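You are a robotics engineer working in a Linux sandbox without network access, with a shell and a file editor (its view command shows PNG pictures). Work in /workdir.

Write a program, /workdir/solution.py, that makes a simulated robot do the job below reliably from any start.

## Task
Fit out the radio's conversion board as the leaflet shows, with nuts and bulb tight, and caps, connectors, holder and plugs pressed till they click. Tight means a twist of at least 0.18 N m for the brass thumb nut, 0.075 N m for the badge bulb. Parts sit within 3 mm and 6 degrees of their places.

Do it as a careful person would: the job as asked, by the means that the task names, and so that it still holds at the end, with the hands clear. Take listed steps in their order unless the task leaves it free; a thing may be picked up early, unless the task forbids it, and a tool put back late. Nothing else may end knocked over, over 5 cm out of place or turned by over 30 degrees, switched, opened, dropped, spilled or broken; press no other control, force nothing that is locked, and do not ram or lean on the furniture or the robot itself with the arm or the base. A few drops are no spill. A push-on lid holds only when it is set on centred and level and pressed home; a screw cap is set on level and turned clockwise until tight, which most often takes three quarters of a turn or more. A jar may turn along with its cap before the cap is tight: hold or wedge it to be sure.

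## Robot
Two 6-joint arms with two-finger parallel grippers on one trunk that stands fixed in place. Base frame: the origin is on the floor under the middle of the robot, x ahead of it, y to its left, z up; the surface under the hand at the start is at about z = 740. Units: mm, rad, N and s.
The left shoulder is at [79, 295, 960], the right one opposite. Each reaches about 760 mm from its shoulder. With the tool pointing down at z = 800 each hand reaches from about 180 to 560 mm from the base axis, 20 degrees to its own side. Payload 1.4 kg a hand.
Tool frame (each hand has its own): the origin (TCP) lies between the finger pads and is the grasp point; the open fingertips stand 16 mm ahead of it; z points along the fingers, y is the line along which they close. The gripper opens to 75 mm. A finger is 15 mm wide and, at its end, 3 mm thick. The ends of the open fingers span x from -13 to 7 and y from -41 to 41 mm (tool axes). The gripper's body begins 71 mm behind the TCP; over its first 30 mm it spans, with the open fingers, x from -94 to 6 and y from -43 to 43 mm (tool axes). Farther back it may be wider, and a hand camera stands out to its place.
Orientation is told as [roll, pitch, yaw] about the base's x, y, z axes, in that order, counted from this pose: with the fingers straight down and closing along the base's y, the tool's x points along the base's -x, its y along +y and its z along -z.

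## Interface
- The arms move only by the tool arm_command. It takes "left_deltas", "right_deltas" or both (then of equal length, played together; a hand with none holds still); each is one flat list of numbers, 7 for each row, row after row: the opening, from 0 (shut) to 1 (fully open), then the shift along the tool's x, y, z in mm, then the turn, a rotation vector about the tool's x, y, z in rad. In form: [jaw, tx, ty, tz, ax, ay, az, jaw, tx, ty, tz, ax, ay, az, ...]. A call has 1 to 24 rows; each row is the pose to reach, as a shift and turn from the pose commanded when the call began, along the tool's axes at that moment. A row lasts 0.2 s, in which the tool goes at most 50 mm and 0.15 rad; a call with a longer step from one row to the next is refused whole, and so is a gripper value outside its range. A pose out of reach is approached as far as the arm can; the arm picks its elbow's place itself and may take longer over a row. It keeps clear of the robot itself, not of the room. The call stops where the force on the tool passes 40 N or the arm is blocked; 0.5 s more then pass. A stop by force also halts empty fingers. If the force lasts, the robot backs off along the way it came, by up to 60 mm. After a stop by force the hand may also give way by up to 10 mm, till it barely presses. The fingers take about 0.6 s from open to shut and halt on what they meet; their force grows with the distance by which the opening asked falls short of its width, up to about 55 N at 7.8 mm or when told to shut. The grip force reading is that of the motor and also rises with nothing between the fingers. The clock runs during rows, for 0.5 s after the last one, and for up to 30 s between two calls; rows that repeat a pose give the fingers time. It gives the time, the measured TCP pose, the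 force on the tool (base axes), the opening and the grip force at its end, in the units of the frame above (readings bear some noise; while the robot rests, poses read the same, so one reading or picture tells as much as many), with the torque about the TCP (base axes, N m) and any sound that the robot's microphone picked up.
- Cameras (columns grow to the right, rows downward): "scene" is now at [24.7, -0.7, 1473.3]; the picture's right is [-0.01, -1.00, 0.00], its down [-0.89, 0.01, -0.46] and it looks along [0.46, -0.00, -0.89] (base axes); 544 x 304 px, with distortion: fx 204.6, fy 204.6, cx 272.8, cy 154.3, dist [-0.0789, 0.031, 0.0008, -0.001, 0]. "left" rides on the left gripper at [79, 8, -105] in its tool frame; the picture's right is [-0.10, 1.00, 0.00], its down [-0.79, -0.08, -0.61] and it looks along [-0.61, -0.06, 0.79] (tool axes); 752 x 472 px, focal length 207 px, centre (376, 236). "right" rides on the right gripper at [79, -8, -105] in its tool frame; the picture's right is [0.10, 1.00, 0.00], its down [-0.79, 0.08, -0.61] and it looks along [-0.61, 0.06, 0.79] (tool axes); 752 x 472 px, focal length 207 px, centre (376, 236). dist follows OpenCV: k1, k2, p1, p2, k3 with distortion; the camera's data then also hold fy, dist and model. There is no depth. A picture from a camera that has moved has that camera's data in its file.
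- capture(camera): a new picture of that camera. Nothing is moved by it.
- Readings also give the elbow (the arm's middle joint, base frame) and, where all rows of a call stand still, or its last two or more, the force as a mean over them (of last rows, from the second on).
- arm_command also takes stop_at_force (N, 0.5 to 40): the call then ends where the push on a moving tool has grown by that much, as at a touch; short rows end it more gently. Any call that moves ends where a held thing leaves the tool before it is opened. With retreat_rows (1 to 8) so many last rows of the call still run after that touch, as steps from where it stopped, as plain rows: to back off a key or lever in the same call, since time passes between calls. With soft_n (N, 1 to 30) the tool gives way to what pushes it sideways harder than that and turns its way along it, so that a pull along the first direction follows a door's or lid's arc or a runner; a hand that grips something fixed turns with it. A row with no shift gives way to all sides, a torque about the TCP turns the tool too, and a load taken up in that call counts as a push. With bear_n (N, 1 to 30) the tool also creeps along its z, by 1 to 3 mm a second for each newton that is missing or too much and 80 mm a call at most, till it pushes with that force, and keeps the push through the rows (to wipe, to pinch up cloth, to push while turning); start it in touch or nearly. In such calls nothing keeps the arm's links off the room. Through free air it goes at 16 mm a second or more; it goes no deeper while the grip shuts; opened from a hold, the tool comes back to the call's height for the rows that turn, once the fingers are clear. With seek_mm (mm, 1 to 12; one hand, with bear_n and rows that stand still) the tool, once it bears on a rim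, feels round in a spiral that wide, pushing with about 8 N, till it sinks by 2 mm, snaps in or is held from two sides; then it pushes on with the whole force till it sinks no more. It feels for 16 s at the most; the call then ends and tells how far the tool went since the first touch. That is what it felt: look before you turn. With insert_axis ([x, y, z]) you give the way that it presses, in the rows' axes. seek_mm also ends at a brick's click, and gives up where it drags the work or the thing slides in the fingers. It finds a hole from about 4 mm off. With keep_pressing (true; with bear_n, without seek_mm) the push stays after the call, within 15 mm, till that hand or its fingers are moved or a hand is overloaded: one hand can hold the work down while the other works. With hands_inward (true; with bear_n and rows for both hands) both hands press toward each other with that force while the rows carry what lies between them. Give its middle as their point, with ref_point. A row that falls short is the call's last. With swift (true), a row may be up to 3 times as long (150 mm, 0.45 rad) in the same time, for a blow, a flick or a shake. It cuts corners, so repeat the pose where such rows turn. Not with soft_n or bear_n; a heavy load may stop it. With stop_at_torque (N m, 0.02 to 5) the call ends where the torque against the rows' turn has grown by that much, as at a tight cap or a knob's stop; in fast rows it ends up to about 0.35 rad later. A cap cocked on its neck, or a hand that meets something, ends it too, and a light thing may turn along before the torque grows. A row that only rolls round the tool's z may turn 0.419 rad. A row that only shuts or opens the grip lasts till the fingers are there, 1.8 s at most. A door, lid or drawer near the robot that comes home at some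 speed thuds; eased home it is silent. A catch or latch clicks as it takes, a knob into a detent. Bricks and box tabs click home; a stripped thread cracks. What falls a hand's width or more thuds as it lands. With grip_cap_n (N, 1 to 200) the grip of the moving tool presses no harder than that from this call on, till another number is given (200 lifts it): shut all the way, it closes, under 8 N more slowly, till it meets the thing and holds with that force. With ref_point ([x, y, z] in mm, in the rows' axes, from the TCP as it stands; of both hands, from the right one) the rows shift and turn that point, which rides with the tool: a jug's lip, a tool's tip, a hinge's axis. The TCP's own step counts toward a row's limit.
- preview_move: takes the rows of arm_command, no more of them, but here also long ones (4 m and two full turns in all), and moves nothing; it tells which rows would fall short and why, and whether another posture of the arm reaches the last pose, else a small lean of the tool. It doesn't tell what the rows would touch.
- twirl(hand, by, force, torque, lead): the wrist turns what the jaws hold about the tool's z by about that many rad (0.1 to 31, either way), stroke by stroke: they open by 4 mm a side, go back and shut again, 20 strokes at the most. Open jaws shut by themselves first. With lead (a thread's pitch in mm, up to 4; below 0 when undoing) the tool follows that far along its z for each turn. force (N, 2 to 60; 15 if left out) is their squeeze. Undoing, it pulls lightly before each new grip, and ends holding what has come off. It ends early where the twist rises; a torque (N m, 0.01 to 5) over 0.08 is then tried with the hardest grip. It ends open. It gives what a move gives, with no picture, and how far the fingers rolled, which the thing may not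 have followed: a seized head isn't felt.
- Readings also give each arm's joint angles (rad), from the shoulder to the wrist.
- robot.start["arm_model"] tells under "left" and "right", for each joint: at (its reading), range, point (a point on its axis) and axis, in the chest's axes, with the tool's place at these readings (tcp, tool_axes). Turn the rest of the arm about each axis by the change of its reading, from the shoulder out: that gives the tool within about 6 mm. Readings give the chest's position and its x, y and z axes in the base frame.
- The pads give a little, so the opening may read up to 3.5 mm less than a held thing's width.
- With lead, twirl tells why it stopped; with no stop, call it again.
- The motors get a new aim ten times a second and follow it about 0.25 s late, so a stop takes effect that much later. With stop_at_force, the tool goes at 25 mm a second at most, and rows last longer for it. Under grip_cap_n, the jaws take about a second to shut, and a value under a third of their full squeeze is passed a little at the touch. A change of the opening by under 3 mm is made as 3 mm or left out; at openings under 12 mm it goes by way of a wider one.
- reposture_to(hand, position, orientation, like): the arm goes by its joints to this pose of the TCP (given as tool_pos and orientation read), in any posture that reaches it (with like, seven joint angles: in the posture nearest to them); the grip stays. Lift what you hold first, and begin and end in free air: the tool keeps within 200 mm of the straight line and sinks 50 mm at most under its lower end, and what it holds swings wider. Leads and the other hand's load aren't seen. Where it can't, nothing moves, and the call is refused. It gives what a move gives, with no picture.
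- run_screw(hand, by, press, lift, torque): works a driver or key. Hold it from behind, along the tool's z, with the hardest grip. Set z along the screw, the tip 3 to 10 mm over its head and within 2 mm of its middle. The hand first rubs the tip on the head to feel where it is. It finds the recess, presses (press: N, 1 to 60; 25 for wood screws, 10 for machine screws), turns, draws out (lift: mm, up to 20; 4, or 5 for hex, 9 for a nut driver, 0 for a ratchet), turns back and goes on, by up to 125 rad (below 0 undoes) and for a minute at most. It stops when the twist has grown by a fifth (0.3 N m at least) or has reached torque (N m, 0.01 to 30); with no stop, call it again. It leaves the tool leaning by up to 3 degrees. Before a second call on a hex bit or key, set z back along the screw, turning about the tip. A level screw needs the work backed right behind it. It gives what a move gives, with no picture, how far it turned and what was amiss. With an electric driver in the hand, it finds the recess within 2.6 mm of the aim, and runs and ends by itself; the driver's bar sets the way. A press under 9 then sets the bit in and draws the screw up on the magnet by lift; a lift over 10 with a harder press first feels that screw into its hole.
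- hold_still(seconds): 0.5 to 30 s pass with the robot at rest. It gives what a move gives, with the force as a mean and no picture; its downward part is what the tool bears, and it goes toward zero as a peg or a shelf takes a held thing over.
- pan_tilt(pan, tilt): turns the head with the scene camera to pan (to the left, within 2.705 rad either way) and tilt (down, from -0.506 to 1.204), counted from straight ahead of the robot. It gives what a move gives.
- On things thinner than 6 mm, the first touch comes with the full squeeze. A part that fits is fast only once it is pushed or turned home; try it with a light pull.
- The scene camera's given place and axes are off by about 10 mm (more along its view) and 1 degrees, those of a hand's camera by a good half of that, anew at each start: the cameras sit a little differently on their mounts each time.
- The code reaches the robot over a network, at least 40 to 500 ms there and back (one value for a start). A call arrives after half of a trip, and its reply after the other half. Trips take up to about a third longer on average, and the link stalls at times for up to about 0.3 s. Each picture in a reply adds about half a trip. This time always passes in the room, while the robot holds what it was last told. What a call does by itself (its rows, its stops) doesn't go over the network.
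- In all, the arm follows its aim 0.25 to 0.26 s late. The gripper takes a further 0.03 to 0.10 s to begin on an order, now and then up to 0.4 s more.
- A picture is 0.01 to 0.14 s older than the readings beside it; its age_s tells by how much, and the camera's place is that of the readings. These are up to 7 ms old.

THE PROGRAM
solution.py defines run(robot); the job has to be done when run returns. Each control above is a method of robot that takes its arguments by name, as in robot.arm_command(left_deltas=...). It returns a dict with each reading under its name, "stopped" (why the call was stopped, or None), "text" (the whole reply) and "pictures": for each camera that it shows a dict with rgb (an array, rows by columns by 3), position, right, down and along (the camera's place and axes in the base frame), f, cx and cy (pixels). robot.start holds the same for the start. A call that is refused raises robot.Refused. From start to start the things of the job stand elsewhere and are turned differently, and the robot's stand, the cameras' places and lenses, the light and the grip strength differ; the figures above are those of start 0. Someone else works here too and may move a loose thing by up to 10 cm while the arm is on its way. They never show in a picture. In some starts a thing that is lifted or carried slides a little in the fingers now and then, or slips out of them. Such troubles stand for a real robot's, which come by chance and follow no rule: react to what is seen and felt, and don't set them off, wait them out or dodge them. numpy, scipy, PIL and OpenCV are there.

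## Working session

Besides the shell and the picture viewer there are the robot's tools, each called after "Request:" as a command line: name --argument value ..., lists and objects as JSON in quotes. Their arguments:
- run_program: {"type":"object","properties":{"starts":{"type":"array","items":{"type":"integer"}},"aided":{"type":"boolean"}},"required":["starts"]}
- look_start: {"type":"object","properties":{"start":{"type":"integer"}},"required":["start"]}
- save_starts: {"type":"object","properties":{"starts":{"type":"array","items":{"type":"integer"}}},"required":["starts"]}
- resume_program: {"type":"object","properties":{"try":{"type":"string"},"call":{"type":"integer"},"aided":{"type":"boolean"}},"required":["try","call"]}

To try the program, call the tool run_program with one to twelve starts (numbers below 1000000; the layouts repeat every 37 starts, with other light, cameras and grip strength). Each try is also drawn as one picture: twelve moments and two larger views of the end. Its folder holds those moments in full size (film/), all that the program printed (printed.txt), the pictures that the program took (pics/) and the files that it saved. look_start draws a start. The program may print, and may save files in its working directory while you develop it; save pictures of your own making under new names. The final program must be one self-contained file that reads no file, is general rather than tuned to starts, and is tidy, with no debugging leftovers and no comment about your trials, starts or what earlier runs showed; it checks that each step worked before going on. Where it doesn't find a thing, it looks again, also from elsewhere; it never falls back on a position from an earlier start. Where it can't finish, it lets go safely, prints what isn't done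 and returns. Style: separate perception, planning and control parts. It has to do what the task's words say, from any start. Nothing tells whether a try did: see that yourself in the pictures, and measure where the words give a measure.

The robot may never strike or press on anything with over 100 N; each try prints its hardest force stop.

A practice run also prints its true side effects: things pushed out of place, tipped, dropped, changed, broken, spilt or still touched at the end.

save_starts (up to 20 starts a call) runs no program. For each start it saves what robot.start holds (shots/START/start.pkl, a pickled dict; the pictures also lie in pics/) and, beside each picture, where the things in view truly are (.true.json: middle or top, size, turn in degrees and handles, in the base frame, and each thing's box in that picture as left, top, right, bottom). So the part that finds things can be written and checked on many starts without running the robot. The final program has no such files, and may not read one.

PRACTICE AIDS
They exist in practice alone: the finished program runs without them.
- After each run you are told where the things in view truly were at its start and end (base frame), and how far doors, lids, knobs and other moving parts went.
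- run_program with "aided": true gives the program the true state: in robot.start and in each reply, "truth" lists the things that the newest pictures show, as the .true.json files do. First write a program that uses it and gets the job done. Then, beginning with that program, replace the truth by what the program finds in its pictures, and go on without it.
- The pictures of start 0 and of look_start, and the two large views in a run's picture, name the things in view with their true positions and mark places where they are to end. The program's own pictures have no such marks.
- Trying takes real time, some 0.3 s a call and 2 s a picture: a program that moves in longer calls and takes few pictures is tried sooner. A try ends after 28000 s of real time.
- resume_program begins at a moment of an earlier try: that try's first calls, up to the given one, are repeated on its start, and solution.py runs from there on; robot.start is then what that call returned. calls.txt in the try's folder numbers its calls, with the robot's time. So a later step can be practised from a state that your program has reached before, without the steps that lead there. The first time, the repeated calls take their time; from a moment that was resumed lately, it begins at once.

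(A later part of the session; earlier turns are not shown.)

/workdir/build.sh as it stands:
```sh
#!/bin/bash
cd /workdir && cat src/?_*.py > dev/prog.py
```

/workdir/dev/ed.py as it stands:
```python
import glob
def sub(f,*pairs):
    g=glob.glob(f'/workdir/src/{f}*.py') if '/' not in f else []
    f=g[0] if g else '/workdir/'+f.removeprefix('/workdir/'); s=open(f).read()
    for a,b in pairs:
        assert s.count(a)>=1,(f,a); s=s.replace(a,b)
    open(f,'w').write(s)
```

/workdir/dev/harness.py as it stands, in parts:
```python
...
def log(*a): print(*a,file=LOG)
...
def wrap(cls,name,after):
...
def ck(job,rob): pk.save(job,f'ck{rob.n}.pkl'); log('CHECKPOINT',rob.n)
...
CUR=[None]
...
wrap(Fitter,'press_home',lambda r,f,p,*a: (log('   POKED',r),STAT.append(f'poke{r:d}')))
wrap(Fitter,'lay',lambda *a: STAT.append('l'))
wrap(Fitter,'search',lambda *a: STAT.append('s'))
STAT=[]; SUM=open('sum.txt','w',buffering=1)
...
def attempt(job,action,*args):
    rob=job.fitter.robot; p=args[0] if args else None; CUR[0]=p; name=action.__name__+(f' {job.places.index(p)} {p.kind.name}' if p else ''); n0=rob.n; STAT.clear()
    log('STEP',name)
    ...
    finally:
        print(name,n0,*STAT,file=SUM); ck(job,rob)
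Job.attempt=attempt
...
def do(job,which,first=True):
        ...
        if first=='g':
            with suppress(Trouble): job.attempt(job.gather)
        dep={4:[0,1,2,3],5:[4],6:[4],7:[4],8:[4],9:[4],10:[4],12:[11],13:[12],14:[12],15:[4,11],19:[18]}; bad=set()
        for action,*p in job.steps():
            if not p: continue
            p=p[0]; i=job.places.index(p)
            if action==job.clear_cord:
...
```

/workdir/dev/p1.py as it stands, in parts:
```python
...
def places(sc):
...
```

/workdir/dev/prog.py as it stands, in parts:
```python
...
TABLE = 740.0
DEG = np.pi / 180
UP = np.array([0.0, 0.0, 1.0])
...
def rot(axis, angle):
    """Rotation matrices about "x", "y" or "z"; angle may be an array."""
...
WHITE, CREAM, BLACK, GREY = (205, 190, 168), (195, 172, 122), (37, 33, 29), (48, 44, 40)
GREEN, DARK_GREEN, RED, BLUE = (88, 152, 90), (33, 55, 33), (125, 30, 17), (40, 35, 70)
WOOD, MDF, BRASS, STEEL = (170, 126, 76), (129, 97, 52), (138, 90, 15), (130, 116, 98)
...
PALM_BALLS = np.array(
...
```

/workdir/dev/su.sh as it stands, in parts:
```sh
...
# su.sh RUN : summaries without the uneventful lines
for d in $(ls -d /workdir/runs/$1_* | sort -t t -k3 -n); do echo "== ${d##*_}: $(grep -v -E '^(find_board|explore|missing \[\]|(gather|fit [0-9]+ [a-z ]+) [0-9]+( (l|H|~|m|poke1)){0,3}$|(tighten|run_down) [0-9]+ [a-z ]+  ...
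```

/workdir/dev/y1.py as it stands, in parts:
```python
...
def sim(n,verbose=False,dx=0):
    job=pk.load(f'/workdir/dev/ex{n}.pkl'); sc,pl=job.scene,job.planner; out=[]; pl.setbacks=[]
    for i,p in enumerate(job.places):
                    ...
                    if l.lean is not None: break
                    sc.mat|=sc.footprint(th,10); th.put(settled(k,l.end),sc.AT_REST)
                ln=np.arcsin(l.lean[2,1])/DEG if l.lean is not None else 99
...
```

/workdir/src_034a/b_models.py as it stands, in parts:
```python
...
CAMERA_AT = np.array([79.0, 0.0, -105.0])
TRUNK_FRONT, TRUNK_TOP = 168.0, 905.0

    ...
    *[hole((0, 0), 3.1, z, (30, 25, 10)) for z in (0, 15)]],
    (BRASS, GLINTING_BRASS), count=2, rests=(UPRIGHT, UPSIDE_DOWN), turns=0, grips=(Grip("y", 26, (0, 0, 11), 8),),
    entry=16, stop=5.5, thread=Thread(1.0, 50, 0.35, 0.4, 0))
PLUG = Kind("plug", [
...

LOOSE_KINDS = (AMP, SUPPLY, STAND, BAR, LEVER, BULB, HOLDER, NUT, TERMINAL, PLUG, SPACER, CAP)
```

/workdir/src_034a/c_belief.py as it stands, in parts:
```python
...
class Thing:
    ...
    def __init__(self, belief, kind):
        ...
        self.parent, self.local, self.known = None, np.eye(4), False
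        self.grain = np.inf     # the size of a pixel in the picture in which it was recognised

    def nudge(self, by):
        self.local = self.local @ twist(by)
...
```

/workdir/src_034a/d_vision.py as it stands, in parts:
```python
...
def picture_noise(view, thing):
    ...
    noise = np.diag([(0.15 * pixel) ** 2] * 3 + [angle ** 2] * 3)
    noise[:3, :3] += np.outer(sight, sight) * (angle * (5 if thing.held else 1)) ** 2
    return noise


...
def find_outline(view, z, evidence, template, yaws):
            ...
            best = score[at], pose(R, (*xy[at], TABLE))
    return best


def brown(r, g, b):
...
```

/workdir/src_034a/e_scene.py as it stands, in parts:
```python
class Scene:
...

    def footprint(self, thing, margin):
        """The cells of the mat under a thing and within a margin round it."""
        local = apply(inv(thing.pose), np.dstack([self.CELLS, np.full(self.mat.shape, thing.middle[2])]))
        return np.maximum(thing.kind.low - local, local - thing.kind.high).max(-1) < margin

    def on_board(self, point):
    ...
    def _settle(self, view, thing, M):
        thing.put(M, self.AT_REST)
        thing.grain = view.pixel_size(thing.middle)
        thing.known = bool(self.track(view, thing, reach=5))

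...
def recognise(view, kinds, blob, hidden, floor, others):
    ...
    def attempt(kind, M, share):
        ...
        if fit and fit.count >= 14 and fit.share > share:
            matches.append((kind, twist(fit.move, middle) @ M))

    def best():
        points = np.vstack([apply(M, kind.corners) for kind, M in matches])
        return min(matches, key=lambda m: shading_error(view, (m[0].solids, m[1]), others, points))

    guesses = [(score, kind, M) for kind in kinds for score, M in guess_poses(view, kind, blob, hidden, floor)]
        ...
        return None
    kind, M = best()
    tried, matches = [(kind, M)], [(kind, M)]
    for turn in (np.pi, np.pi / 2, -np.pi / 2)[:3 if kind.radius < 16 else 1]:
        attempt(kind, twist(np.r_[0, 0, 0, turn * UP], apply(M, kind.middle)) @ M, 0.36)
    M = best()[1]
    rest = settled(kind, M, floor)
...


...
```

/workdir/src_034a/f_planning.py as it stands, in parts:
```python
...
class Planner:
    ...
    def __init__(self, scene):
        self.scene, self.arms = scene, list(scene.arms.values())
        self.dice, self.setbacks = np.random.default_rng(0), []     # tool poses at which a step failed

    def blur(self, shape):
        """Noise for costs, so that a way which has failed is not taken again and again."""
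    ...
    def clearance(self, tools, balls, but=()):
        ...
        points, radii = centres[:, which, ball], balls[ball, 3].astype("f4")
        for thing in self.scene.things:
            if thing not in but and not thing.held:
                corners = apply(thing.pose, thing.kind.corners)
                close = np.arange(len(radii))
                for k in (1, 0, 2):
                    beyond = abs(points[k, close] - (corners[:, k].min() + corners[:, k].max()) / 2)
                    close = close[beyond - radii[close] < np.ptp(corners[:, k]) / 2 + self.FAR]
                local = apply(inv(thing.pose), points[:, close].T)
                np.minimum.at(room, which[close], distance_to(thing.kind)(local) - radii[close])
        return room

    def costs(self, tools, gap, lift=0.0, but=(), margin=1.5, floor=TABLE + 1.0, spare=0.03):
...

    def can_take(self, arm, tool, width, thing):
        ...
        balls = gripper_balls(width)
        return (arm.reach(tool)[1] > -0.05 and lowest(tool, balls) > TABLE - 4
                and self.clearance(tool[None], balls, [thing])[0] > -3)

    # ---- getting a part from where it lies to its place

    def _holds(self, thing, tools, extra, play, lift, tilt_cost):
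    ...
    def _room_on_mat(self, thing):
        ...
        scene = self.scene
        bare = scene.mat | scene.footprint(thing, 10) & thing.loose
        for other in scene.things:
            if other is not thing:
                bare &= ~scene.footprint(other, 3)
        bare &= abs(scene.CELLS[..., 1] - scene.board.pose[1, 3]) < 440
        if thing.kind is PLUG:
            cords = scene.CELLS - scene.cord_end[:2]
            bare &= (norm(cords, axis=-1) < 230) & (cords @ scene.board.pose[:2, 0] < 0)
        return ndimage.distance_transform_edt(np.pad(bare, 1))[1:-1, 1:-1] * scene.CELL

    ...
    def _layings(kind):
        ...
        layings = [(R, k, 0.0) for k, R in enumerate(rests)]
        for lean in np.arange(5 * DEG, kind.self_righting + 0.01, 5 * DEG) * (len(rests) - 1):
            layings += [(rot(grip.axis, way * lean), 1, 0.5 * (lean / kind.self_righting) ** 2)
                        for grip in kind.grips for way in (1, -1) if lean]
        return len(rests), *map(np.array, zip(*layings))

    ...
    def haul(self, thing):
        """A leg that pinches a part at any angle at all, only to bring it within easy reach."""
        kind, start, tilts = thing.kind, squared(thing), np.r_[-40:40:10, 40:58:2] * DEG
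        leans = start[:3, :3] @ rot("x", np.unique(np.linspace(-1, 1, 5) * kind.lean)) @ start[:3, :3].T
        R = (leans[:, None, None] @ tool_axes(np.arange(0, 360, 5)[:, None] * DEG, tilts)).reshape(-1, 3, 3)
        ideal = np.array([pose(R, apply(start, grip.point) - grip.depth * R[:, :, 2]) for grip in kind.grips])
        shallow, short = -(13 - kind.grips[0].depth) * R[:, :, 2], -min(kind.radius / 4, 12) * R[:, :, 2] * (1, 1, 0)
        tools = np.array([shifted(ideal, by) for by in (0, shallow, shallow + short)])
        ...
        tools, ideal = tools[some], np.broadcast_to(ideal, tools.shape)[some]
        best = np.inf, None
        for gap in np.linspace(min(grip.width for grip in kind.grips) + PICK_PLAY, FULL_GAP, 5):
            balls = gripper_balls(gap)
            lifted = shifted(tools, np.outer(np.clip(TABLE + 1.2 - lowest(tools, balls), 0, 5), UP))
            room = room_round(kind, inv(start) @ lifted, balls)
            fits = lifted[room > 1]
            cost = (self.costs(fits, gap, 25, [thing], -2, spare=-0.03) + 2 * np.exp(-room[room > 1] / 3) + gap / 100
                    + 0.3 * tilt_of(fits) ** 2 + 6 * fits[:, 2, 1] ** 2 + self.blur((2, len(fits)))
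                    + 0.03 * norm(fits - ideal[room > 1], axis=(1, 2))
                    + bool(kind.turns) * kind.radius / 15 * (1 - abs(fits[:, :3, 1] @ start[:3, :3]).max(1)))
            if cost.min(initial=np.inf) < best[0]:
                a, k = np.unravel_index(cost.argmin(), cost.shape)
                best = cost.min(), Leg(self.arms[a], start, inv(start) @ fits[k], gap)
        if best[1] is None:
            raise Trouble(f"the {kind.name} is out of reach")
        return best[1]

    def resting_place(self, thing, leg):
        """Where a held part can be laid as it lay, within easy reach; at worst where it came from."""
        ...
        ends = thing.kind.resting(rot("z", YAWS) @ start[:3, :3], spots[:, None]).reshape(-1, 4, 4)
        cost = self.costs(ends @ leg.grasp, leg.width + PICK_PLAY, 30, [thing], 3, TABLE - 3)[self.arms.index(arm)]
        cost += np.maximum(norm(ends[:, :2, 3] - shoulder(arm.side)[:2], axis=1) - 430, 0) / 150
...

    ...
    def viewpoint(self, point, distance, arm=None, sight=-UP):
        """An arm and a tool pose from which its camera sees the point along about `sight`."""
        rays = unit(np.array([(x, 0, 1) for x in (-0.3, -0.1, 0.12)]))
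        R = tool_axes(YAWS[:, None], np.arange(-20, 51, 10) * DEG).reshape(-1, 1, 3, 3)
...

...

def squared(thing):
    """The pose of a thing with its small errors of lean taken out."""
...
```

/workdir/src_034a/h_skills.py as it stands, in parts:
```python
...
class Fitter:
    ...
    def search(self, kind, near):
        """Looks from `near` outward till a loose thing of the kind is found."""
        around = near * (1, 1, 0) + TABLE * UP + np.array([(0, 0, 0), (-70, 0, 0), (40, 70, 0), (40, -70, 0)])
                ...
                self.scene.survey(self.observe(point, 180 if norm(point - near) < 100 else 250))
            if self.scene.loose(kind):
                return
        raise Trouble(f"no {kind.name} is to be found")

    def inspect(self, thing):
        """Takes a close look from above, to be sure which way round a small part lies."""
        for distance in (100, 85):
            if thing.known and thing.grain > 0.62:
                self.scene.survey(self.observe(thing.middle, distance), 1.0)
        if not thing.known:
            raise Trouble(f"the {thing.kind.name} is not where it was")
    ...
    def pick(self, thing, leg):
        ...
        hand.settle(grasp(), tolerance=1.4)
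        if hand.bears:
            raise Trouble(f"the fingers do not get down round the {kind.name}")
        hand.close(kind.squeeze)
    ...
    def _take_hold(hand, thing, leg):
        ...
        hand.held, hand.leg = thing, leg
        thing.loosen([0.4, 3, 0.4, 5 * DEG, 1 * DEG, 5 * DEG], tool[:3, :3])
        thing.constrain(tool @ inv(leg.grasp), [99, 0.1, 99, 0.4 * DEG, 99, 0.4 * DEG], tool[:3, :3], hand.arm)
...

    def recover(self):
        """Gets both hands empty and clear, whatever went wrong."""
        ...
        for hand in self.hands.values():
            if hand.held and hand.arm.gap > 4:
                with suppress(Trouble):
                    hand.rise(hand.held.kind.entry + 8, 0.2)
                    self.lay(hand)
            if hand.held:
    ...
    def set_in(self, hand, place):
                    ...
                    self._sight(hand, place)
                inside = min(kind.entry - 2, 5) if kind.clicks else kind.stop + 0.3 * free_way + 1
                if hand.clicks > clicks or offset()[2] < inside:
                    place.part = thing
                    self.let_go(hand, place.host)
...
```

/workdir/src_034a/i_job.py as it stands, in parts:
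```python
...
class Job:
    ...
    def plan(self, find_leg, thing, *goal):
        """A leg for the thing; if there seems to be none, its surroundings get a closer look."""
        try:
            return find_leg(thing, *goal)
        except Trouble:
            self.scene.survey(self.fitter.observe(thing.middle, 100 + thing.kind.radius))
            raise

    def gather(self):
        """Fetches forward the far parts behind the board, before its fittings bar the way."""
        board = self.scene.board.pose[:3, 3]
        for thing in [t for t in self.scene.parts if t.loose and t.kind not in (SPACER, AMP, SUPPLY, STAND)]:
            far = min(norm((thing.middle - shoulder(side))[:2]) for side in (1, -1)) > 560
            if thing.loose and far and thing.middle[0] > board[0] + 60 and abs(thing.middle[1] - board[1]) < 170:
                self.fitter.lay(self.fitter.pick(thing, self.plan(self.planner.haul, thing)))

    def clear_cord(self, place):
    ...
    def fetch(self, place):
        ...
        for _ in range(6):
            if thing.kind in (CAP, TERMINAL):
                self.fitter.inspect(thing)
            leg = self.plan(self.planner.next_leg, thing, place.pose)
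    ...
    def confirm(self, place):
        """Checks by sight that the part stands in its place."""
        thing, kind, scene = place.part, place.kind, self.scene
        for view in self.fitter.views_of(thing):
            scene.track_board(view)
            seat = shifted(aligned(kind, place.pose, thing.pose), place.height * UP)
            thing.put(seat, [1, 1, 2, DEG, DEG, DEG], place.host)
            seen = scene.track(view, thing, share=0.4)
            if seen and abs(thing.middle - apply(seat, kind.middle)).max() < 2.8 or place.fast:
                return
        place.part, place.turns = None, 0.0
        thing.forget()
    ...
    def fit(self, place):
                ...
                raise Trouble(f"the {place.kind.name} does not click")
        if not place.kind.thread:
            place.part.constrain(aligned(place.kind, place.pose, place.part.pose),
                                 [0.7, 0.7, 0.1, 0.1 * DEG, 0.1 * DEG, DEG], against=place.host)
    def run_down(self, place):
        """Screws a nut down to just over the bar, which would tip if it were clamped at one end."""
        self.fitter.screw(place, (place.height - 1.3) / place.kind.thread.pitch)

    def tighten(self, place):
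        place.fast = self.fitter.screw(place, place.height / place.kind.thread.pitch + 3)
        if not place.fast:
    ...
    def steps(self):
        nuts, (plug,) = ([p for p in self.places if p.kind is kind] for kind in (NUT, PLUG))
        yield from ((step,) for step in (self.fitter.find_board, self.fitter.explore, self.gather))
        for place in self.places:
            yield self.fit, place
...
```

```bash
cd /workdir/dev && cat > /tmp/e1.py <<'E'
import sys; sys.path.insert(0,'/workdir/dev')
from ed import sub
# ---- models
sub('b_models',
('(BRASS, GLINTING_BRASS), count=2, rests=(UPRIGHT, UPSIDE_DOWN), turns=0, grips=(Grip("y", 26, (0, 0, 11), 8),),\n    entry=16,',
 '(BRASS, GLINTING_BRASS), count=2, rests=(UPRIGHT, UPSIDE_DOWN, ON_SIDE), turns=0,\n    grips=(Grip("y", 26, (0, 0, 11), 8),), entry=16,'),
('LOOSE_KINDS = (', '''# Room on and beside the board that will be taken up.
FITTINGS = Kind("fittings", [
    block(AMP_AT, (110, 76), BOARD_TOP, 52, RED), block(TRAY_AT, (110, 43), BOARD_TOP, 47, BLACK),
    block(TRAY_AT, (26, 94), 47, STUD_TOP, WOOD)])
CORD_ARCH = Kind("cord", [Prism(
    [(-95, -60, 95), (-95, -30, 95), (-140, -60, 85), (-110, 20, 90), (-125, 58, 40), (-170, -40, 60),
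     (-170, 55, 60), (-180, -40, 0), (-180, 55, 0), (-125, -60, 0), (-125, 58, 0)], BLACK)])

LOOSE_KINDS = ('''),
('TRUNK_FRONT, TRUNK_TOP = 168.0, 905.0','TRUNK_FRONT, TRUNK_TOP = 164.0, 905.0'))
sub('c_belief',
("        self.grain = np.inf     # the size of a pixel in the picture in which it was recognised\n",
 "        self.grain = np.inf     # the size of a pixel in the picture in which it was recognised\n        self.inspected = False  # whether that was a close look from above\n"))
sub('d_vision',('(angle * (5 if thing.held else 1)) ** 2','(angle * (3 if thing.held else 1)) ** 2'))
# ---- scene
sub('e_scene',
('        thing.grain = view.pixel_size(thing.middle)\n','        thing.grain, thing.inspected = view.pixel_size(thing.middle), False\n'),
('''    def footprint(self, thing, margin):
        """The cells of the mat under a thing and within a margin round it."""
        local = apply(inv(thing.pose), np.dstack([self.CELLS, np.full(self.mat.shape, thing.middle[2])]))
        return np.maximum(thing.kind.low - local, local - thing.kind.high).max(-1) < margin
''','''    def footprint(self, kind, M, margin):
        """The cells of the mat under a thing at M and within a margin round it."""
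        local = apply(inv(M), np.dstack([self.CELLS, np.full(self.mat.shape, apply(M, kind.middle)[2])]))
        return np.maximum(kind.low - local, local - kind.high).max(-1) < margin
'''),
('            matches.append((kind, twist(fit.move, middle) @ M))','            matches.append((kind, twist(fit.move, middle) @ M, fit.share))'),
('''        points = np.vstack([apply(M, kind.corners) for kind, M in matches])
        return min(matches, key=lambda m: shading_error(view, (m[0].solids, m[1]), others, points))
''','''        points = np.vstack([apply(M, kind.corners) for kind, M, _ in matches])
        return min(matches, key=lambda m: np.log(shading_error(view, (m[0].solids, m[1]), others, points)) - 0.8 * m[2])
'''),
('''    kind, M = best()
    tried, matches = [(kind, M)], [(kind, M)]
    for turn in (np.pi, np.pi / 2, -np.pi / 2)[:3 if kind.radius < 16 else 1]:
        attempt(kind, twist(np.r_[0, 0, 0, turn * UP], apply(M, kind.middle)) @ M, 0.36)
''','''    kind, M, _ = favourite = best()
    tried, matches = [(kind, M)], [favourite]
    outline = np.vstack([solid.corners for solid in kind.solids if solid.sharp])
    pivot = apply(M, (outline.min(0) + outline.max(0)) / 2)
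    for turn in (np.pi, np.pi / 2, -np.pi / 2)[:3 if kind.radius < 16 else 1]:
        attempt(kind, twist(np.r_[0, 0, 0, turn * UP], pivot) @ M, 0.36)
'''))
# ---- planning
sub('f_planning',
('''        self.dice, self.setbacks = np.random.default_rng(0), []     # tool poses at which a step failed
''','''        self.dice, self.setbacks = np.random.default_rng(0), []     # tool poses at which a step failed
        self.reserved = []      # kinds that count as standing on the board
'''),
('''        for thing in self.scene.things:
            if thing not in but and not thing.held:
                corners = apply(thing.pose, thing.kind.corners)
                close = np.arange(len(radii))
                for k in (1, 0, 2):
                    beyond = abs(points[k, close] - (corners[:, k].min() + corners[:, k].max()) / 2)
                    close = close[beyond - radii[close] < np.ptp(corners[:, k]) / 2 + self.FAR]
                local = apply(inv(thing.pose), points[:, close].T)
                np.minimum.at(room, which[close], distance_to(thing.kind)(local) - radii[close])
        return room
''','''        obstacles = [(t.kind, t.pose) for t in self.scene.things if t not in but and not t.held]
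        for kind, M in obstacles + [(kind, self.scene.board.pose) for kind in self.reserved]:
            corners, close = apply(M, kind.corners), np.arange(len(radii))
            for k in (1, 0, 2):
                beyond = abs(points[k, close] - (corners[:, k].min() + corners[:, k].max()) / 2)
                close = close[beyond - radii[close] < np.ptp(corners[:, k]) / 2 + self.FAR]
            local = apply(inv(M), points[:, close].T)
            np.minimum.at(room, which[close], distance_to(kind)(local) - radii[close])
        return room
'''),
('lowest(tool, balls) > TABLE - 4','lowest(tool, balls) > TABLE - 6'),
('''    # ---- getting a part from where it lies to its place
''','''    def hemmed_in(self, thing, fittings):
        """Whether a part can hardly be taken, or will be harder to take with the fittings in place."""
        grasps, loose = grasps_of(thing.kind), [t for t in self.scene.parts if t.loose]
        tools = (spins(thing.kind, squared(thing))[:, None] @ grasps.tool).reshape(-1, 4, 4)
        tools = tools[(abs(tools[:, 2, 1]) < 0.1) & (abs(tilt_of(tools)) < 61 * DEG)]
        costs = []
        for self.reserved in (fittings, self.reserved):
            cost = self.costs(tools, grasps.width.min() + PICK_PLAY, 30, loose, 5) + 0.5 * tilt_of(tools) ** 2
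            costs.append(cost.min(initial=np.inf))
        return not costs[0] < costs[1] + 0.3

    # ---- getting a part from where it lies to its place
'''),
('''        bare = scene.mat | scene.footprint(thing, 10) & thing.loose
        for other in scene.things:
            if other is not thing:
                bare &= ~scene.footprint(other, 3)
        bare &= abs(scene.CELLS[..., 1] - scene.board.pose[1, 3]) < 440
        if thing.kind is PLUG:
            cords = scene.CELLS - scene.cord_end[:2]
            bare &= (norm(cords, axis=-1) < 230) & (cords @ scene.board.pose[:2, 0] < 0)
''','''        bare = scene.mat | scene.footprint(thing.kind, thing.pose, 10) & thing.loose
        for other in scene.things:
            if other is not thing:
                bare &= ~scene.footprint(other.kind, other.pose, 3)
        bare &= abs(scene.CELLS[..., 1] - scene.board.pose[1, 3]) < 440
        bare &= (scene.CELLS[..., 0] > TRUNK_FRONT + 50) | (abs(scene.CELLS[..., 1]) > 200)
        if thing.kind is PLUG:
            cords = scene.CELLS - scene.cord_end[:2]
            bare &= (norm(cords, axis=-1) < 230) & (cords @ scene.board.pose[:2, 0] < 0)
        elif thing.kind in (BAR, NUT, LEVER, HOLDER, BULB):
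            bare &= ~scene.footprint(CORD_ARCH, scene.board.pose, 30)
'''),
('''        for lean in np.arange(5 * DEG, kind.self_righting + 0.01, 5 * DEG) * (len(rests) - 1):
            layings += [(rot(grip.axis, way * lean), 1, 0.5 * (lean / kind.self_righting) ** 2)
                        for grip in kind.grips for way in (1, -1) if lean]
''','''        layings += [(R @ rot(grip.axis, share * kind.self_righting), k, 0.5 * share ** 2)
                    for k, R in enumerate(rests) for grip in kind.grips for share in (-1, -0.6, 0.6, 1)
                    if kind.self_righting and abs(R[2, "xy".index(grip.axis)]) < 0.5]
'''),
('''        kind, start, tilts = thing.kind, squared(thing), np.r_[-40:40:10, 40:58:2] * DEG
        leans = start[:3, :3] @ rot("x", np.unique(np.linspace(-1, 1, 5) * kind.lean)) @ start[:3, :3].T
        R = (leans[:, None, None] @ tool_axes(np.arange(0, 360, 5)[:, None] * DEG, tilts)).reshape(-1, 3, 3)
        ideal = np.array([pose(R, apply(start, grip.point) - grip.depth * R[:, :, 2]) for grip in kind.grips])
''','''        level = tool_axes(np.arange(0, 360, 5)[:, None] * DEG, np.r_[-40:40:10, 40:62:2] * DEG).reshape(-1, 3, 3)
        best = np.inf, None
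        for lean in np.arange(0, 41, 8) * DEG:
            if best[0] > 6 * lean ** 2 + 1.5:
                axes = (level @ rot("x", np.unique([-lean, lean]))[:, None]).reshape(-1, 3, 3)
                best = min(best, self._pinch(thing, axes), key=lambda pair: pair[0])
        if best[1] is None:
            raise Trouble(f"the {thing.kind.name} is out of reach")
        return best[1]

    def _pinch(self, thing, R):
        """The cost and the leg of the best pinch with the tool's axes among R."""
        kind, start, width = thing.kind, squared(thing), min(grip.width for grip in thing.kind.grips)
        ideal = np.array([pose(R, apply(start, grip.point) - grip.depth * R[:, :, 2]) for grip in kind.grips])
'''),
('''        best = np.inf, None
        for gap in np.linspace(min(grip.width for grip in kind.grips) + PICK_PLAY, FULL_GAP, 5):
            balls = gripper_balls(gap)
            lifted = shifted(tools, np.outer(np.clip(TABLE + 1.2 - lowest(tools, balls), 0, 5), UP))
            room = room_round(kind, inv(start) @ lifted, balls)
            fits = lifted[room > 1]
            cost = (self.costs(fits, gap, 25, [thing], -2, spare=-0.03) + 2 * np.exp(-room[room > 1] / 3) + gap / 100
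                    + 0.3 * tilt_of(fits) ** 2 + 6 * fits[:, 2, 1] ** 2 + self.blur((2, len(fits)))
                    + 0.03 * norm(fits - ideal[room > 1], axis=(1, 2))
                    + bool(kind.turns) * kind.radius / 15 * (1 - abs(fits[:, :3, 1] @ start[:3, :3]).max(1)))
''','''        best = np.inf, None
        for gap in np.linspace(width + PICK_PLAY, FULL_GAP, 5):
            balls = gripper_balls(gap)
            lift = TABLE + np.maximum(1.2 - lowest(tools, gripper_balls(width)), -2.5 - lowest(tools, balls))
            lifted = shifted(tools, np.outer(np.clip(lift, 0, 5), UP))
            room = room_round(kind, inv(start) @ lifted, balls)
            depth = kind.grips[0].depth + ((ideal - lifted)[:, :3, 3] * lifted[:, :3, 2]).sum(1)
            good = (room > 1) & (lift < 5.2) & (depth < 12 + kind.radius / 5)
            fits = lifted[good]
            cost = (self.costs(fits, gap, 25, [thing], -2, TABLE - 3, -0.03) + 2 * np.exp(-room[good] / 3) + gap / 100
                    + 0.3 * tilt_of(fits) ** 2 + 6 * fits[:, 2, 1] ** 2 + self.blur((2, len(fits)))
                    + 0.03 * norm(fits - ideal[good], axis=(1, 2))
                    + bool(kind.turns) * kind.radius / 15 * (1 - abs(fits[:, :3, 1] @ start[:3, :3]).max(1)))
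'''),
('''        if best[1] is None:
            raise Trouble(f"the {kind.name} is out of reach")
        return best[1]

    def resting_place''','''        return best

    def resting_place'''),
('30, [thing], 3, TABLE - 3)[self.arms.index(arm)]','30, [thing], 3, TABLE - 6)[self.arms.index(arm)]'),
('for x in (-0.3, -0.1, 0.12)]','for x in (-0.3, -0.1, 0.05)]'))
# ---- skills
sub('h_skills',
('''        """Takes a close look from above, to be sure which way round a small part lies."""
        for distance in (100, 85):
            if thing.known and thing.grain > 0.62:
                self.scene.survey(self.observe(thing.middle, distance), 1.0)
''','''        """Takes a close look from above, to be sure which way round a part lies."""
        radius, grain = thing.kind.radius, thing.grain
        for distance in (85, 70):
            if thing.known and not thing.inspected:
                view, thing.grain = self.observe(thing.middle, distance + 1.6 * radius), np.inf
                self.scene.survey(view, 1.2)
                thing.inspected, grain = thing.grain < 0.55 + radius / 120, min(thing.grain, grain)
        thing.grain = grain
'''),
('''        if hand.bears:
            raise Trouble(f"the fingers''','''        if hand.bears and hand.arm.pose[2, 3] > grasp()[2, 3] + 3.5:
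            raise Trouble(f"the fingers'''),
('scene.footprint(thing, 10)','scene.footprint(kind, thing.pose, 10)'),
('thing.loosen([0.4, 3, 0.4, 5 * DEG','thing.loosen([1.1, 3, 0.4, 5 * DEG'),
('''            if hand.held and hand.arm.gap > 4:
                with suppress(Trouble):
''','''            if hand.held and hand.arm.gap > 4:
                hand.held.inspected = False
                with suppress(Trouble):
'''),
('''                inside = min(kind.entry - 2, 5) if kind.clicks else kind.stop + 0.3 * free_way + 1
                if hand.clicks > clicks or offset()[2] < inside:
''','''                inside = min(kind.entry - 2, 5) if kind.clicks else kind.stop + 0.3 * free_way + 1
                if hand.clicks > clicks or offset()[2] < inside and norm(offset()[:2]) < kind.capture + 2.5:
'''))
# ---- job
sub('i_job',
('''        """Fetches forward the far parts behind the board, before its fittings bar the way."""
        board = self.scene.board.pose[:3, 3]
        for thing in [t for t in self.scene.parts if t.loose and t.kind not in (SPACER, AMP, SUPPLY, STAND)]:
            far = min(norm((thing.middle - shoulder(side))[:2]) for side in (1, -1)) > 560
            if thing.loose and far and thing.middle[0] > board[0] + 60 and abs(thing.middle[1] - board[1]) < 170:
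                self.fitter.lay(self.fitter.pick(thing, self.plan(self.planner.haul, thing)))
''','''        """Moves out into the open the parts that the board's fittings would bar the way to."""
        for thing in [t for t in self.scene.parts if t.kind not in (SPACER, AMP, SUPPLY, STAND, PLUG)]:
            fittings = [FITTINGS] + [CORD_ARCH] * (thing.kind not in (CAP, TERMINAL))
            if thing.loose and self.planner.hemmed_in(thing, fittings):
                self.fitter.lay(self.fitter.pick(thing, self.plan(self.planner.haul, thing)))
'''),
('''            if thing.kind in (CAP, TERMINAL):
                self.fitter.inspect(thing)''','''            if thing.kind.rests[0] is not UPRIGHT or thing.pose[2, 2] < 0.7:
                self.fitter.inspect(thing)'''),
('''        """Checks by sight that the part stands in its place."""
        thing, kind, scene = place.part, place.kind, self.scene
        for view in self.fitter.views_of(thing):
            scene.track_board(view)
            seat = shifted(aligned(kind, place.pose, thing.pose), place.height * UP)
            thing.put(seat, [1, 1, 2, DEG, DEG, DEG], place.host)
            seen = scene.track(view, thing, share=0.4)
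            if seen and abs(thing.middle - apply(seat, kind.middle)).max() < 2.8 or place.fast:
                return
''','''        """Checks that the part stands in its place, by one clear sight or two fair ones."""
        thing, kind, scene, sights = place.part, place.kind, self.scene, 0
        tolerance = 2.8 + (kind.stop - place.height) * bool(kind.thread) * UP
        for view in self.fitter.views_of(thing):
            scene.track_board(view)
            seat = shifted(aligned(kind, place.pose, thing.pose), place.height * UP)
            thing.put(seat, [1, 1, 2, DEG, DEG, DEG], place.host)
            clear = scene.track(view, thing, share=0.66)
            seen = clear or scene.track(view, thing, share=0.4)
            if seen and (abs(thing.middle - apply(seat, kind.middle)) < tolerance).all():
                sights += 2 if clear else 1
            if sights > 1 or place.fast:
                return
'''),
('''        if not place.kind.thread:
            place.part.constrain(''','''        if place.kind is PLUG:
            self.planner.reserved = [CORD_ARCH]
        if not place.kind.thread:
            place.part.constrain('''),
('''        self.fitter.screw(place, (place.height - 1.3) / place.kind.thread.pitch)

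    def tighten(self, place):
''','''        if self.planner.setbacks:
            self.fit(place)
        self.fitter.screw(place, (place.height - 1.3) / place.kind.thread.pitch)

    def tighten(self, place):
        if self.planner.setbacks:
            self.fit(place)
'''))
E
python3 /tmp/e1.py && cd /workdir && ./build.sh && cd dev && sed -i 's/sc.footprint(th,10)/sc.footprint(th.kind,th.pose,10)/g' y1.py && cat pk.py && cat > y3.py <<'E'
from y1 import *
class R: IS_ROBOT=1
import glob
def load(n):
    f=f'/workdir/dev/ex{n}.pkl'
    if not glob.glob(f): f=sorted(glob.glob(f'/workdir/runs/033_start{n}/ck*.pkl'),key=lambda s:int(s.split('ck')[-1][:-4]))[1]
    job=pk.load(f,R()); job.planner.reserved=[]; job.planner.setbacks=[]
    for t in job.scene.parts: t.inspected=False
    return job
if __name__=='__main__':
  for n in sys.argv[1:]:
    job=load(n); sc,pl=job.scene,job.planner; B=sc.board.pose
    for t in sc.parts:
        if t.loose and t.kind not in (STAND,PLUG):
            d=min(norm((t.middle-shoulder(s))[:2]) for s in(1,-1)); t0=time.time()
            if pl.hemmed_in(t,[FITTINGS]+[CORD_ARCH]*(t.kind not in (CAP,TERMINAL))) if t.kind not in (SPACER,AMP,SUPPLY) else d>650:
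                try: l=pl.haul(t); T=l.start@l.grasp; r=f'{l.arm.name} {desc(T)} gap {l.gap:.0f} lean {np.arcsin(T[2,1])/DEG:.0f} room {l.arm.reach(T)[1]:.2f} pt {apply(inv(T),apply(l.start,t.kind.grips[0].point)).round(0)}'
                except Trouble as e: r=str(e)
                print(n,t.kind.name[:6],t.middle[:2].round(),apply(inv(B),t.middle)[:2].round(),round(d),r,f'{time.time()-t0:.1f}s')
E
python3 y3.py 0 1 2 3 4 5 6 7 8 9 10 11 12 13 14 15 17
```

```text
import pickle,prog
KN={v.name:v for v in vars(prog).values() if isinstance(v,prog.Kind)}
class P(pickle.Pickler):
    def persistent_id(s,o): return o.name if isinstance(o,prog.Kind) else '#robot' if getattr(type(o),'IS_ROBOT',0) else None
def save(o,f):
    with open(f,'wb') as h: P(h).dump(o)
def load(f,robot=None):
    class U(pickle.Unpickler):
        def persistent_load(s,n): return robot if n=='#robot' else KN[n]
    return U(open(f,'rb')).load()
0 termin [611. -37.] [109. 139.] 611 right 45/40 gap 51 lean 0 room 0.23 pt [ 2.  0. 11.] 1.2s
1 termin [ 618. -367.] [404.  30.] 562 right -15/30 gap 51 lean 0 room 0.23 pt [ 1.  0. 11.] 0.4s
1 cap [ 731. -226.] [265. 146.] 675 right 10/50 gap 38 lean 0 room 0.11 pt [ 1.  0. 14.] 0.1s
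2 lever  [562. 299.] [-196.   56.] 502 left 20/20 gap 44 lean 0 room 0.28 pt [ 0. -0. 10.] 0.9s
2 thumb  [641. 126.] [-24. 137.] 607 left 25/42 gap 49 lean -0 room 0.13 pt [0. 0. 8.] 0.2s
2 spacer [ 711. -147.] [248. 210.] 669 right 10/50 gap 38 lean 0 room 0.16 pt [ 1. -0. 10.] 0.1s
3 lamp h [ 593. -133.] [-181.  -64.] 559 right -15/30 gap 49 lean 0 room 0.23 pt [ 0. -0.  4.] 0.3s
3 bulb [ 451. -143.] [-187.   79.] 421 right -15/0 gap 46 lean 0 room 0.28 pt [0. 0. 6.] 0.4s
3 cap [668.  25.] [ -25. -143.] 667 left -25/44 gap 38 lean 0 room 0.04 pt [ 0. -0. 13.] 0.2s
4 thumb  [698. 191.] [-61. 143.] 648 left -50/52 gap 40 lean -0 room 0.12 pt [ 1.  0. 14.] 0.1s
4 amplif [ 716. -175.] [305. 164.] 668 right 0/52 gap 58 lean -0 room 0.18 pt [ 3. -0. 15.] 0.1s
5 cap [ 647. -316.] [304. 164.] 587 right 5/40 gap 38 lean -0 room 0.29 pt [ 2.  0. 12.] 0.1s
6 cap [ 679. -262.] [399. 133.] 621 right -0/42 gap 38 lean 0 room 0.21 pt [ 2.  0. 12.] 0.1s
6 termin [ 692. -168.] [306. 150.] 646 right 25/48 gap 51 lean 0 room 0.18 pt [ 2.  0. 11.] 0.2s
7 amplif [ 776. -197.] [255. 246.] 723 right 37/55 gap 75 lean -9 room 0.04 pt [-0. -0. 24.] 0.2s
7 cap [ 592. -138.] [191.  64.] 556 right 30/30 gap 38 lean -0 room 0.27 pt [ 1.  0. 12.] 0.2s
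7 thumb  [482. 214.] [-165.  -33.] 431 left 90/0 gap 49 lean 0 room 0.36 pt [0. 0. 8.] 0.6s
7 lamp h [580. 227.] [-175.   65.] 525 left -5/30 gap 49 lean 0 room 0.31 pt [ 0. -0.  4.] 0.2s
8 thumb  [625. 210.] [-180.   70.] 572 left -10/30 gap 49 lean 0 room 0.19 pt [0. 0. 8.] 0.2s
9 cap [ 687. -203.] [236. 170.] 634 right 25/46 gap 38 lean 0 room 0.20 pt [ 2.  0. 12.] 0.1s
9 thumb  [543. 210.] [-179.   29.] 491 left 100/-10 gap 49 lean -0 room 0.26 pt [ 0. -0.  8.] 0.5s
10 cap [ 658. -148.] [175. 138.] 617 right 30/42 gap 38 lean 0 room 0.20 pt [ 2.  0. 12.] 0.1s
11 spacer [669.  -5.] [132. 144.] 676 right 25/50 gap 38 lean -0 room 0.13 pt [ 1.  0. 10.] 0.1s
11 cap [ 753. -106.] [230. 231.] 720 the cap is out of reach 0.2s
12 lamp h [310. 155.] [-174.  -59.] 289 left -55/0 gap 49 lean -0 room 0.52 pt [ 0. -0.  4.] 0.7s
12 termin [199.  22.] [ -42. -173.] 311 left 10/-30 gap 39 lean 0 room 0.43 pt [-1.  0. 11.] 1.5s
15 spacer [ 709. -117.] [ 91. 135.] 674 right 30/50 gap 38 lean -0 room 0.09 pt [ 0.  0. 13.] 0.1s
15 cap [704.   1.] [-26. 136.] 711 the cap is out of reach 0.4s
17 cap [ 709. -172.] [313. 131.] 661 right 10/50 gap 38 lean -0 room 0.18 pt [ 2.  0. 11.] 0.1s
17 clamp  [553. 345.] [-202.  -31.] 495 left -35/20 gap 46 lean 0 room 0.27 pt [ 1.  0. 11.] 0.2s
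```

```bash
cd /workdir/dev && cat > y4.py <<'E'
from y3 import *
job=load(sys.argv[1]); sc,pl=job.scene,job.planner
t=max(sc.loose(CAP),key=lambda t:min(norm((t.middle-shoulder(s))[:2]) for s in(1,-1))); print(t.pose.round(2),[ (a.errors[:6]/DEG).round(1) for a in pl.arms],[ (a.errors[6:9]).round(1) for a in pl.arms])
m=np.r_[eval(sys.argv[2]),TABLE+5.9]
rng=np.random.default_rng(0); N=400000
for arm in pl.arms:
  d=unit((m-shoulder(arm.side))*(1,1,0)); b=np.arctan2(d[1],d[0])
  R=tool_axes(b+rng.uniform(-1.6,1.6,N),rng.uniform(0.3,1.3,N))@rot('x',rng.uniform(-1,1,N))
  p=np.c_[rng.uniform(-3,5,N),np.zeros(N),rng.uniform(11,14,N)]
  T=pose(R,m-(R@p[...,None])[...,0]); room=arm.reach(T)[1]; k=room>-0.06; T,p,room=T[k],p[k],room[k]
  if not k.any(): continue
  lo=lowest(T,gripper_balls(12))-TABLE; ln=abs(np.arcsin(T[:,2,1]))/DEG
  print(arm.name,norm((m-shoulder(arm.side))[:2]).round())
  for L in (5,15,25,35,45,60):
    for fl in (1,0,-1):
      k=(ln<L)&(lo>fl)
      if k.any(): j=np.flatnonzero(k)[room[k].argmax()]; print('  ',L,fl,round(room[j],3),desc(T[j]),p[j].round(1),round(np.arcsin(T[j,2,1])/DEG),arm.reach(T[j])[0].round(2),'palm',round(lowest(T[j],PALM_BALLS)-TABLE))
E
python3 y4.py 11 747,-108 | tail -24; python3 y4.py 15 704,-3 | tail -40 | grep -v " -1 "
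```

```text
[[-0.0000e+00  2.1000e-01 -9.8000e-01  7.6063e+02]
 [-0.0000e+00 -9.8000e-01 -2.1000e-01 -1.0436e+02]
 [-1.0000e+00 -0.0000e+00  0.0000e+00  7.4588e+02]
 [ 0.0000e+00  0.0000e+00  0.0000e+00  1.0000e+00]] [array([ 0.6,  0.8, -0.8, -1.9,  2.4,  0.1]), array([-0.1,  0.8, -0.3, -0.6, -0.1,  3.1])] [array([-5.1,  1. , -0.9]), array([2. , 2. , 1.7])]
right 713.0
   25 1 -0.005 49/49 [ 4.1  0.  13.9] -24 [ 0.26  1.51  0.48  0.26  1.37 -0.73] palm 3
   25 0 0.019 -18/50 [ 4.4  0.  13.6] 24 [0.29 1.48 0.55 0.21 1.79 0.65] palm 1
   25 -1 0.019 -18/50 [ 4.4  0.  13.6] 24 [0.29 1.48 0.55 0.21 1.79 0.65] palm 1
   35 1 -0.002 63/48 [ 4.8  0.  14. ] -28 [ 0.23  1.51  0.49  0.27  1.18 -0.96] palm 3
   35 0 0.101 -26/48 [ 4.9  0.  13.9] 34 [ 0.27  1.39  0.79 -0.    1.78  0.84] palm 1
   35 -1 0.105 56/49 [ 3.9  0.  13.8] -34 [ 0.27  1.39  0.81 -0.02  1.37 -0.92] palm -1
   45 1 -0.002 63/48 [ 4.8  0.  14. ] -28 [ 0.23  1.51  0.49  0.27  1.18 -0.96] palm 3
   45 0 0.101 -26/48 [ 4.9  0.  13.9] 34 [ 0.27  1.39  0.79 -0.    1.78  0.84] palm 1
   45 -1 0.142 62/48 [ 5.   0.  13.8] -41 [ 0.27  1.36  0.92 -0.14  1.33 -1.06] palm 0
   60 1 -0.002 63/48 [ 4.8  0.  14. ] -28 [ 0.23  1.51  0.49  0.27  1.18 -0.96] palm 3
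   60 0 0.101 -26/48 [ 4.9  0.  13.9] 34 [ 0.27  1.39  0.79 -0.    1.78  0.84] palm 1
   60 -1 0.142 62/48 [ 5.   0.  13.8] -41 [ 0.27  1.36  0.92 -0.14  1.33 -1.06] palm 0
[[ 0.0000e+00  3.4000e-01 -9.4000e-01  7.1138e+02]
 [ 0.0000e+00 -9.4000e-01 -3.4000e-01  3.0400e+00]
 [-1.0000e+00 -0.0000e+00 -0.0000e+00  7.4593e+02]
 [ 0.0000e+00  0.0000e+00  0.0000e+00  1.0000e+00]] [array([-0.4,  0.9, -0.5,  1. , -0.6,  2. ]), array([ 0.2,  1.3, -0. , -1. , -0.8,  2.7])] [array([ 1.8,  3.5, -0. ]), array([-3.1, -5. ,  2.6])]
left 712.0
   25 1 -0.019 11/49 [ 4.3  0.  13.9] -24 [0.47 1.52 0.43 0.27 1.83 0.69] palm 3
   25 0 0.02 8/50 [ 4.6  0.  13.5] -24 [0.46 1.47 0.55 0.18 1.79 0.66] palm 0
   35 1 -0.019 11/49 [ 4.3  0.  13.9] -24 [0.47 1.52 0.43 0.27 1.83 0.69] palm 3
   35 0 0.098 -64/48 [ 4.8  0.  13.6] 34 [ 0.46  1.39  0.78 -0.03  1.41 -0.89] palm 1
   45 1 -0.019 11/49 [ 4.3  0.  13.9] -24 [0.47 1.52 0.43 0.27 1.83 0.69] palm 3
   45 0 0.098 -64/48 [ 4.8  0.  13.6] 34 [ 0.46  1.39  0.78 -0.03  1.41 -0.89] palm 1
   60 1 -0.019 11/49 [ 4.3  0.  13.9] -24 [0.47 1.52 0.43 0.27 1.83 0.69] palm 3
   60 0 0.098 -64/48 [ 4.8  0.  13.6] 34 [ 0.46  1.39  0.78 -0.03  1.41 -0.89] palm 1
right 709.0
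   25 0 -0.019 -9/50 [ 4.4  0.  13.6] 24 [0.45 1.53 0.43 0.27 1.8  0.66] palm 1
   35 1 -0.047 72/48 [ 4.8  0.  14. ] -28 [ 0.39  1.57  0.35  0.34  1.2  -0.94] palm 3
   35 0 0.082 -17/48 [ 4.9  0.  13.9] 34 [0.44 1.41 0.74 0.03 1.79 0.85] palm 1
   45 1 -0.047 72/48 [ 4.8  0.  14. ] -28 [ 0.39  1.57  0.35  0.34  1.2  -0.94] palm 3
   45 0 0.082 -17/48 [ 4.9  0.  13.9] 34 [0.44 1.41 0.74 0.03 1.79 0.85] palm 1
   60 1 -0.047 72/48 [ 4.8  0.  14. ] -28 [ 0.39  1.57  0.35  0.34  1.2  -0.94] palm 3
   60 0 0.082 -17/48 [ 4.9  0.  13.9] 34 [0.44 1.41 0.74 0.03 1.79 0.85] palm 1
```

```bash
cd /workdir/dev && cat > /tmp/e2.py <<'E'
import sys; sys.path.insert(0,'/workdir/dev')
from ed import sub
sub('f_planning',
('for lean in np.arange(0, 41, 8) * DEG:','for lean in np.arange(0, 25, 8) * DEG:'),
('''    def resting_place(''','''    def rake(self, thing):
        """An arm, and where its shut fingers begin and end a stroke that draws a far part nearer."""
        R = tool_axes(np.arange(-60, 61, 5)[:, None] * DEG, np.arange(30, 66, 2.5) * DEG).reshape(-1, 3, 3)
        R = (R @ rot("z", np.array([[-90], [90]]) * DEG)).reshape(-1, 3, 3)
        outward, balls = unit(R[:, :, 2] * (1, 1, 0)), gripper_balls(0)
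        firsts = pose(R, thing.middle + R[:, :, 0])
        firsts = shifted(firsts, np.outer(TABLE + 1.5 - lowest(firsts, FINGER_BALLS * (1, -np.sign(R[0, 2, 1]), 1, 1)), UP))
        for _ in range(int(2 * thing.kind.radius)):
            firsts = shifted(firsts, outward * (room_round(thing.kind, inv(thing.pose) @ firsts, balls) < 2.5)[:, None])
        lasts = shifted(firsts, -36 * outward)
        cost = sum(self.costs(tools, 0, 20, [thing], 2, TABLE, -0.01) for tools in (firsts, lasts))
        cost += [outward @ unit(shoulder(arm.side) - thing.middle) for arm in self.arms] - R[:, 2, 2] * -2
        a, k = np.unravel_index((cost + self.blur(cost.shape)).argmin(), cost.shape)
        if np.isinf(cost[a, k]):
            raise Trouble(f"the {thing.kind.name} is out of reach")
        return self.arms[a], firsts[k], lasts[k]

    def resting_place('''),
('lowest(firsts, FINGER_BALLS * (1, -np.sign(R[0, 2, 1]), 1, 1))','lowest(firsts, balls[:2 * len(FINGER_BALLS)])'),
(' - R[:, 2, 2] * -2',' + 2 * R[:, 2, 2]'),
('''def squared(thing):''','''def is_far(thing):
    return min(norm((thing.middle - shoulder(side))[:2]) for side in (1, -1)) > 680


def squared(thing):'''))
sub('h_skills',
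('''        """Looks from `near` outward till a loose thing of the kind is found."""''','''        """Looks from `near` outward till all things of the kind are found."""'''),
('''            if self.scene.loose(kind):
                return
        raise Trouble(f"no {kind.name} is to be found")
''','''            if self.scene.loose(kind) and kind not in self.scene.missing():
                return
        if not self.scene.loose(kind):
            raise Trouble(f"no {kind.name} is to be found")
'''),
('''    def recover(self):''','''    def rake(self, thing):
        """Draws a part nearer with the back of a finger."""
        (arm, first, last), believed = self.planner.rake(thing), thing.middle
        hand = self.hands[arm]
        self.travel(hand, shifted(first, 45 * UP))
        hand.close(20)
        for height in (22, 10):
            view = hand.look()
            self.scene.track_around(view, thing)
            self.scene.track(view, thing, 1)
            hand.glide(shifted(first, thing.middle - believed + height * UP), 0.3)
        first, last = (shifted(M, thing.middle - believed) for M in (first, last))
        hand.settle(first, tolerance=1.5)
        hand.glide(last, 0.12, 0)
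        hand.rise(40)
        thing.forget()
        self.search(thing.kind, last[:3, 3])

    def recover(self):'''))
sub('i_job',
('''        """A leg for the thing; if there seems to be none, its surroundings get a closer look."""
        try:
            return find_leg(thing, *goal)
        except Trouble:
            self.scene.survey(self.fitter.observe(thing.middle, 100 + thing.kind.radius))
            raise

    def gather(self):
        """Moves out into the open the parts that the board's fittings would bar the way to."""
        for thing in [t for t in self.scene.parts if t.kind not in (SPACER, AMP, SUPPLY, STAND, PLUG)]:
            fittings = [FITTINGS] + [CORD_ARCH] * (thing.kind not in (CAP, TERMINAL))
            if thing.loose and self.planner.hemmed_in(thing, fittings):
                self.fitter.lay(self.fitter.pick(thing, self.plan(self.planner.haul, thing)))
''','''        """A leg for the thing. If there seems to be none, its surroundings get a closer look,
        and a far thing is raked nearer."""
        try:
            return find_leg(thing, *goal)
        except Trouble:
            self.scene.survey(self.fitter.observe(thing.middle, 100 + thing.kind.radius))
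            if thing.loose and is_far(thing):
                self.fitter.rake(thing)
            raise

    def complete(self):
        """Looks for the parts that have not been seen yet."""
        for kind in LOOSE_KINDS:
            if kind in self.scene.missing() and kind is not STAND:
                with suppress(Trouble):
                    self.fitter.search(kind, self.scene.board.middle)

    def gather(self, kind):
        """Moves into the open those parts of a kind to which the board's fittings would bar the way."""
        for thing in self.scene.loose(kind):
            if thing.loose and self.planner.hemmed_in(thing, [FITTINGS] + [CORD_ARCH] * (kind not in (CAP, TERMINAL))):
                self.fitter.lay(self.fitter.pick(thing, self.plan(self.planner.haul, thing)))
'''),
('''self.fitter.explore, self.gather))
''','''self.fitter.explore, self.complete))
        yield from ((self.gather, kind) for kind in (BAR, LEVER, BULB, HOLDER, NUT, TERMINAL, CAP))
'''))
sub('dev/harness.py',
("p=args[0] if args else None; CUR[0]=p; name=action.__name__+(f' {job.places.index(p)} {p.kind.name}' if p else '')","p=args[0] if args and isinstance(args[0],Place) else None; CUR[0]=p; name=action.__name__+(f' {job.places.index(p)} {p.kind.name}' if p else ' '+args[0].name if args else '')"),
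("        print(name,n0,*STAT,file=SUM); ck(job,rob)","        if rob.n>n0: print(name,n0,*STAT,file=SUM); ck(job,rob)"),
("""            with suppress(Trouble): job.attempt(job.gather)
""","""            job.attempt(job.complete)
            for action,*p in job.steps():
                if action==job.gather:
                    with suppress(Trouble): job.attempt(action,*p)
"""),
("            if not p: continue\n","            if not p or action==job.gather: continue\n"),
("wrap(Fitter,'lay',","wrap(Planner,'rake',lambda r,s,t: (STAT.append('RAKE'),log('  LEG rake',t.middle.round(),r[0].name,r[1][:3,2].round(2),r[1][:3,3].round(),r[0].reach(r[1])[1])))\nwrap(Fitter,'lay',"))
E
python3 /tmp/e2.py && cd /workdir && ./build.sh && cd dev && sed -i "s/(gather|fit \[0-9\]+ \[a-z \]+)/(gather [a-z ]+|fit [0-9]+ [a-z ]+)/" su.sh && cat > y5.py <<'E'
from y3 import *
for n,xy in ((11,(747,-108)),(15,(704,-3)),(11,(757,-105))):
    job=load(n); sc,pl=job.scene,job.planner
    t=max(sc.loose(CAP),key=lambda t:min(norm((t.middle-shoulder(s))[:2]) for s in(1,-1)))
    t.local=shifted(t.local,np.r_[xy,0]-t.middle*(1,1,0)); t0=time.time()
    try: l=pl.haul(t); print('haul',desc(l.start@l.grasp))
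    except Trouble as e: print(e)
    try: a,f,l=pl.rake(t); print(n,a.name,f[:3,2].round(2),(f[:3,3]-t.middle).round(),a.reach(f)[0].round(2),a.reach(f)[1],lowest(f,PALM_BALLS)-740,time.time()-t0)
    except Trouble as e: print('rake',e)
E
python3 y5.py
```

```text
the cap is out of reach
11 right [ 0.76  0.36 -0.54] [18.  7.  6.] [ 0.31  1.56  0.59  0.01  1.46 -1.69] 0.03228411487150662 6.651409496527776 1.7436134815216064
the cap is out of reach
rake the cap is out of reach
the cap is out of reach
rake the cap is out of reach
```

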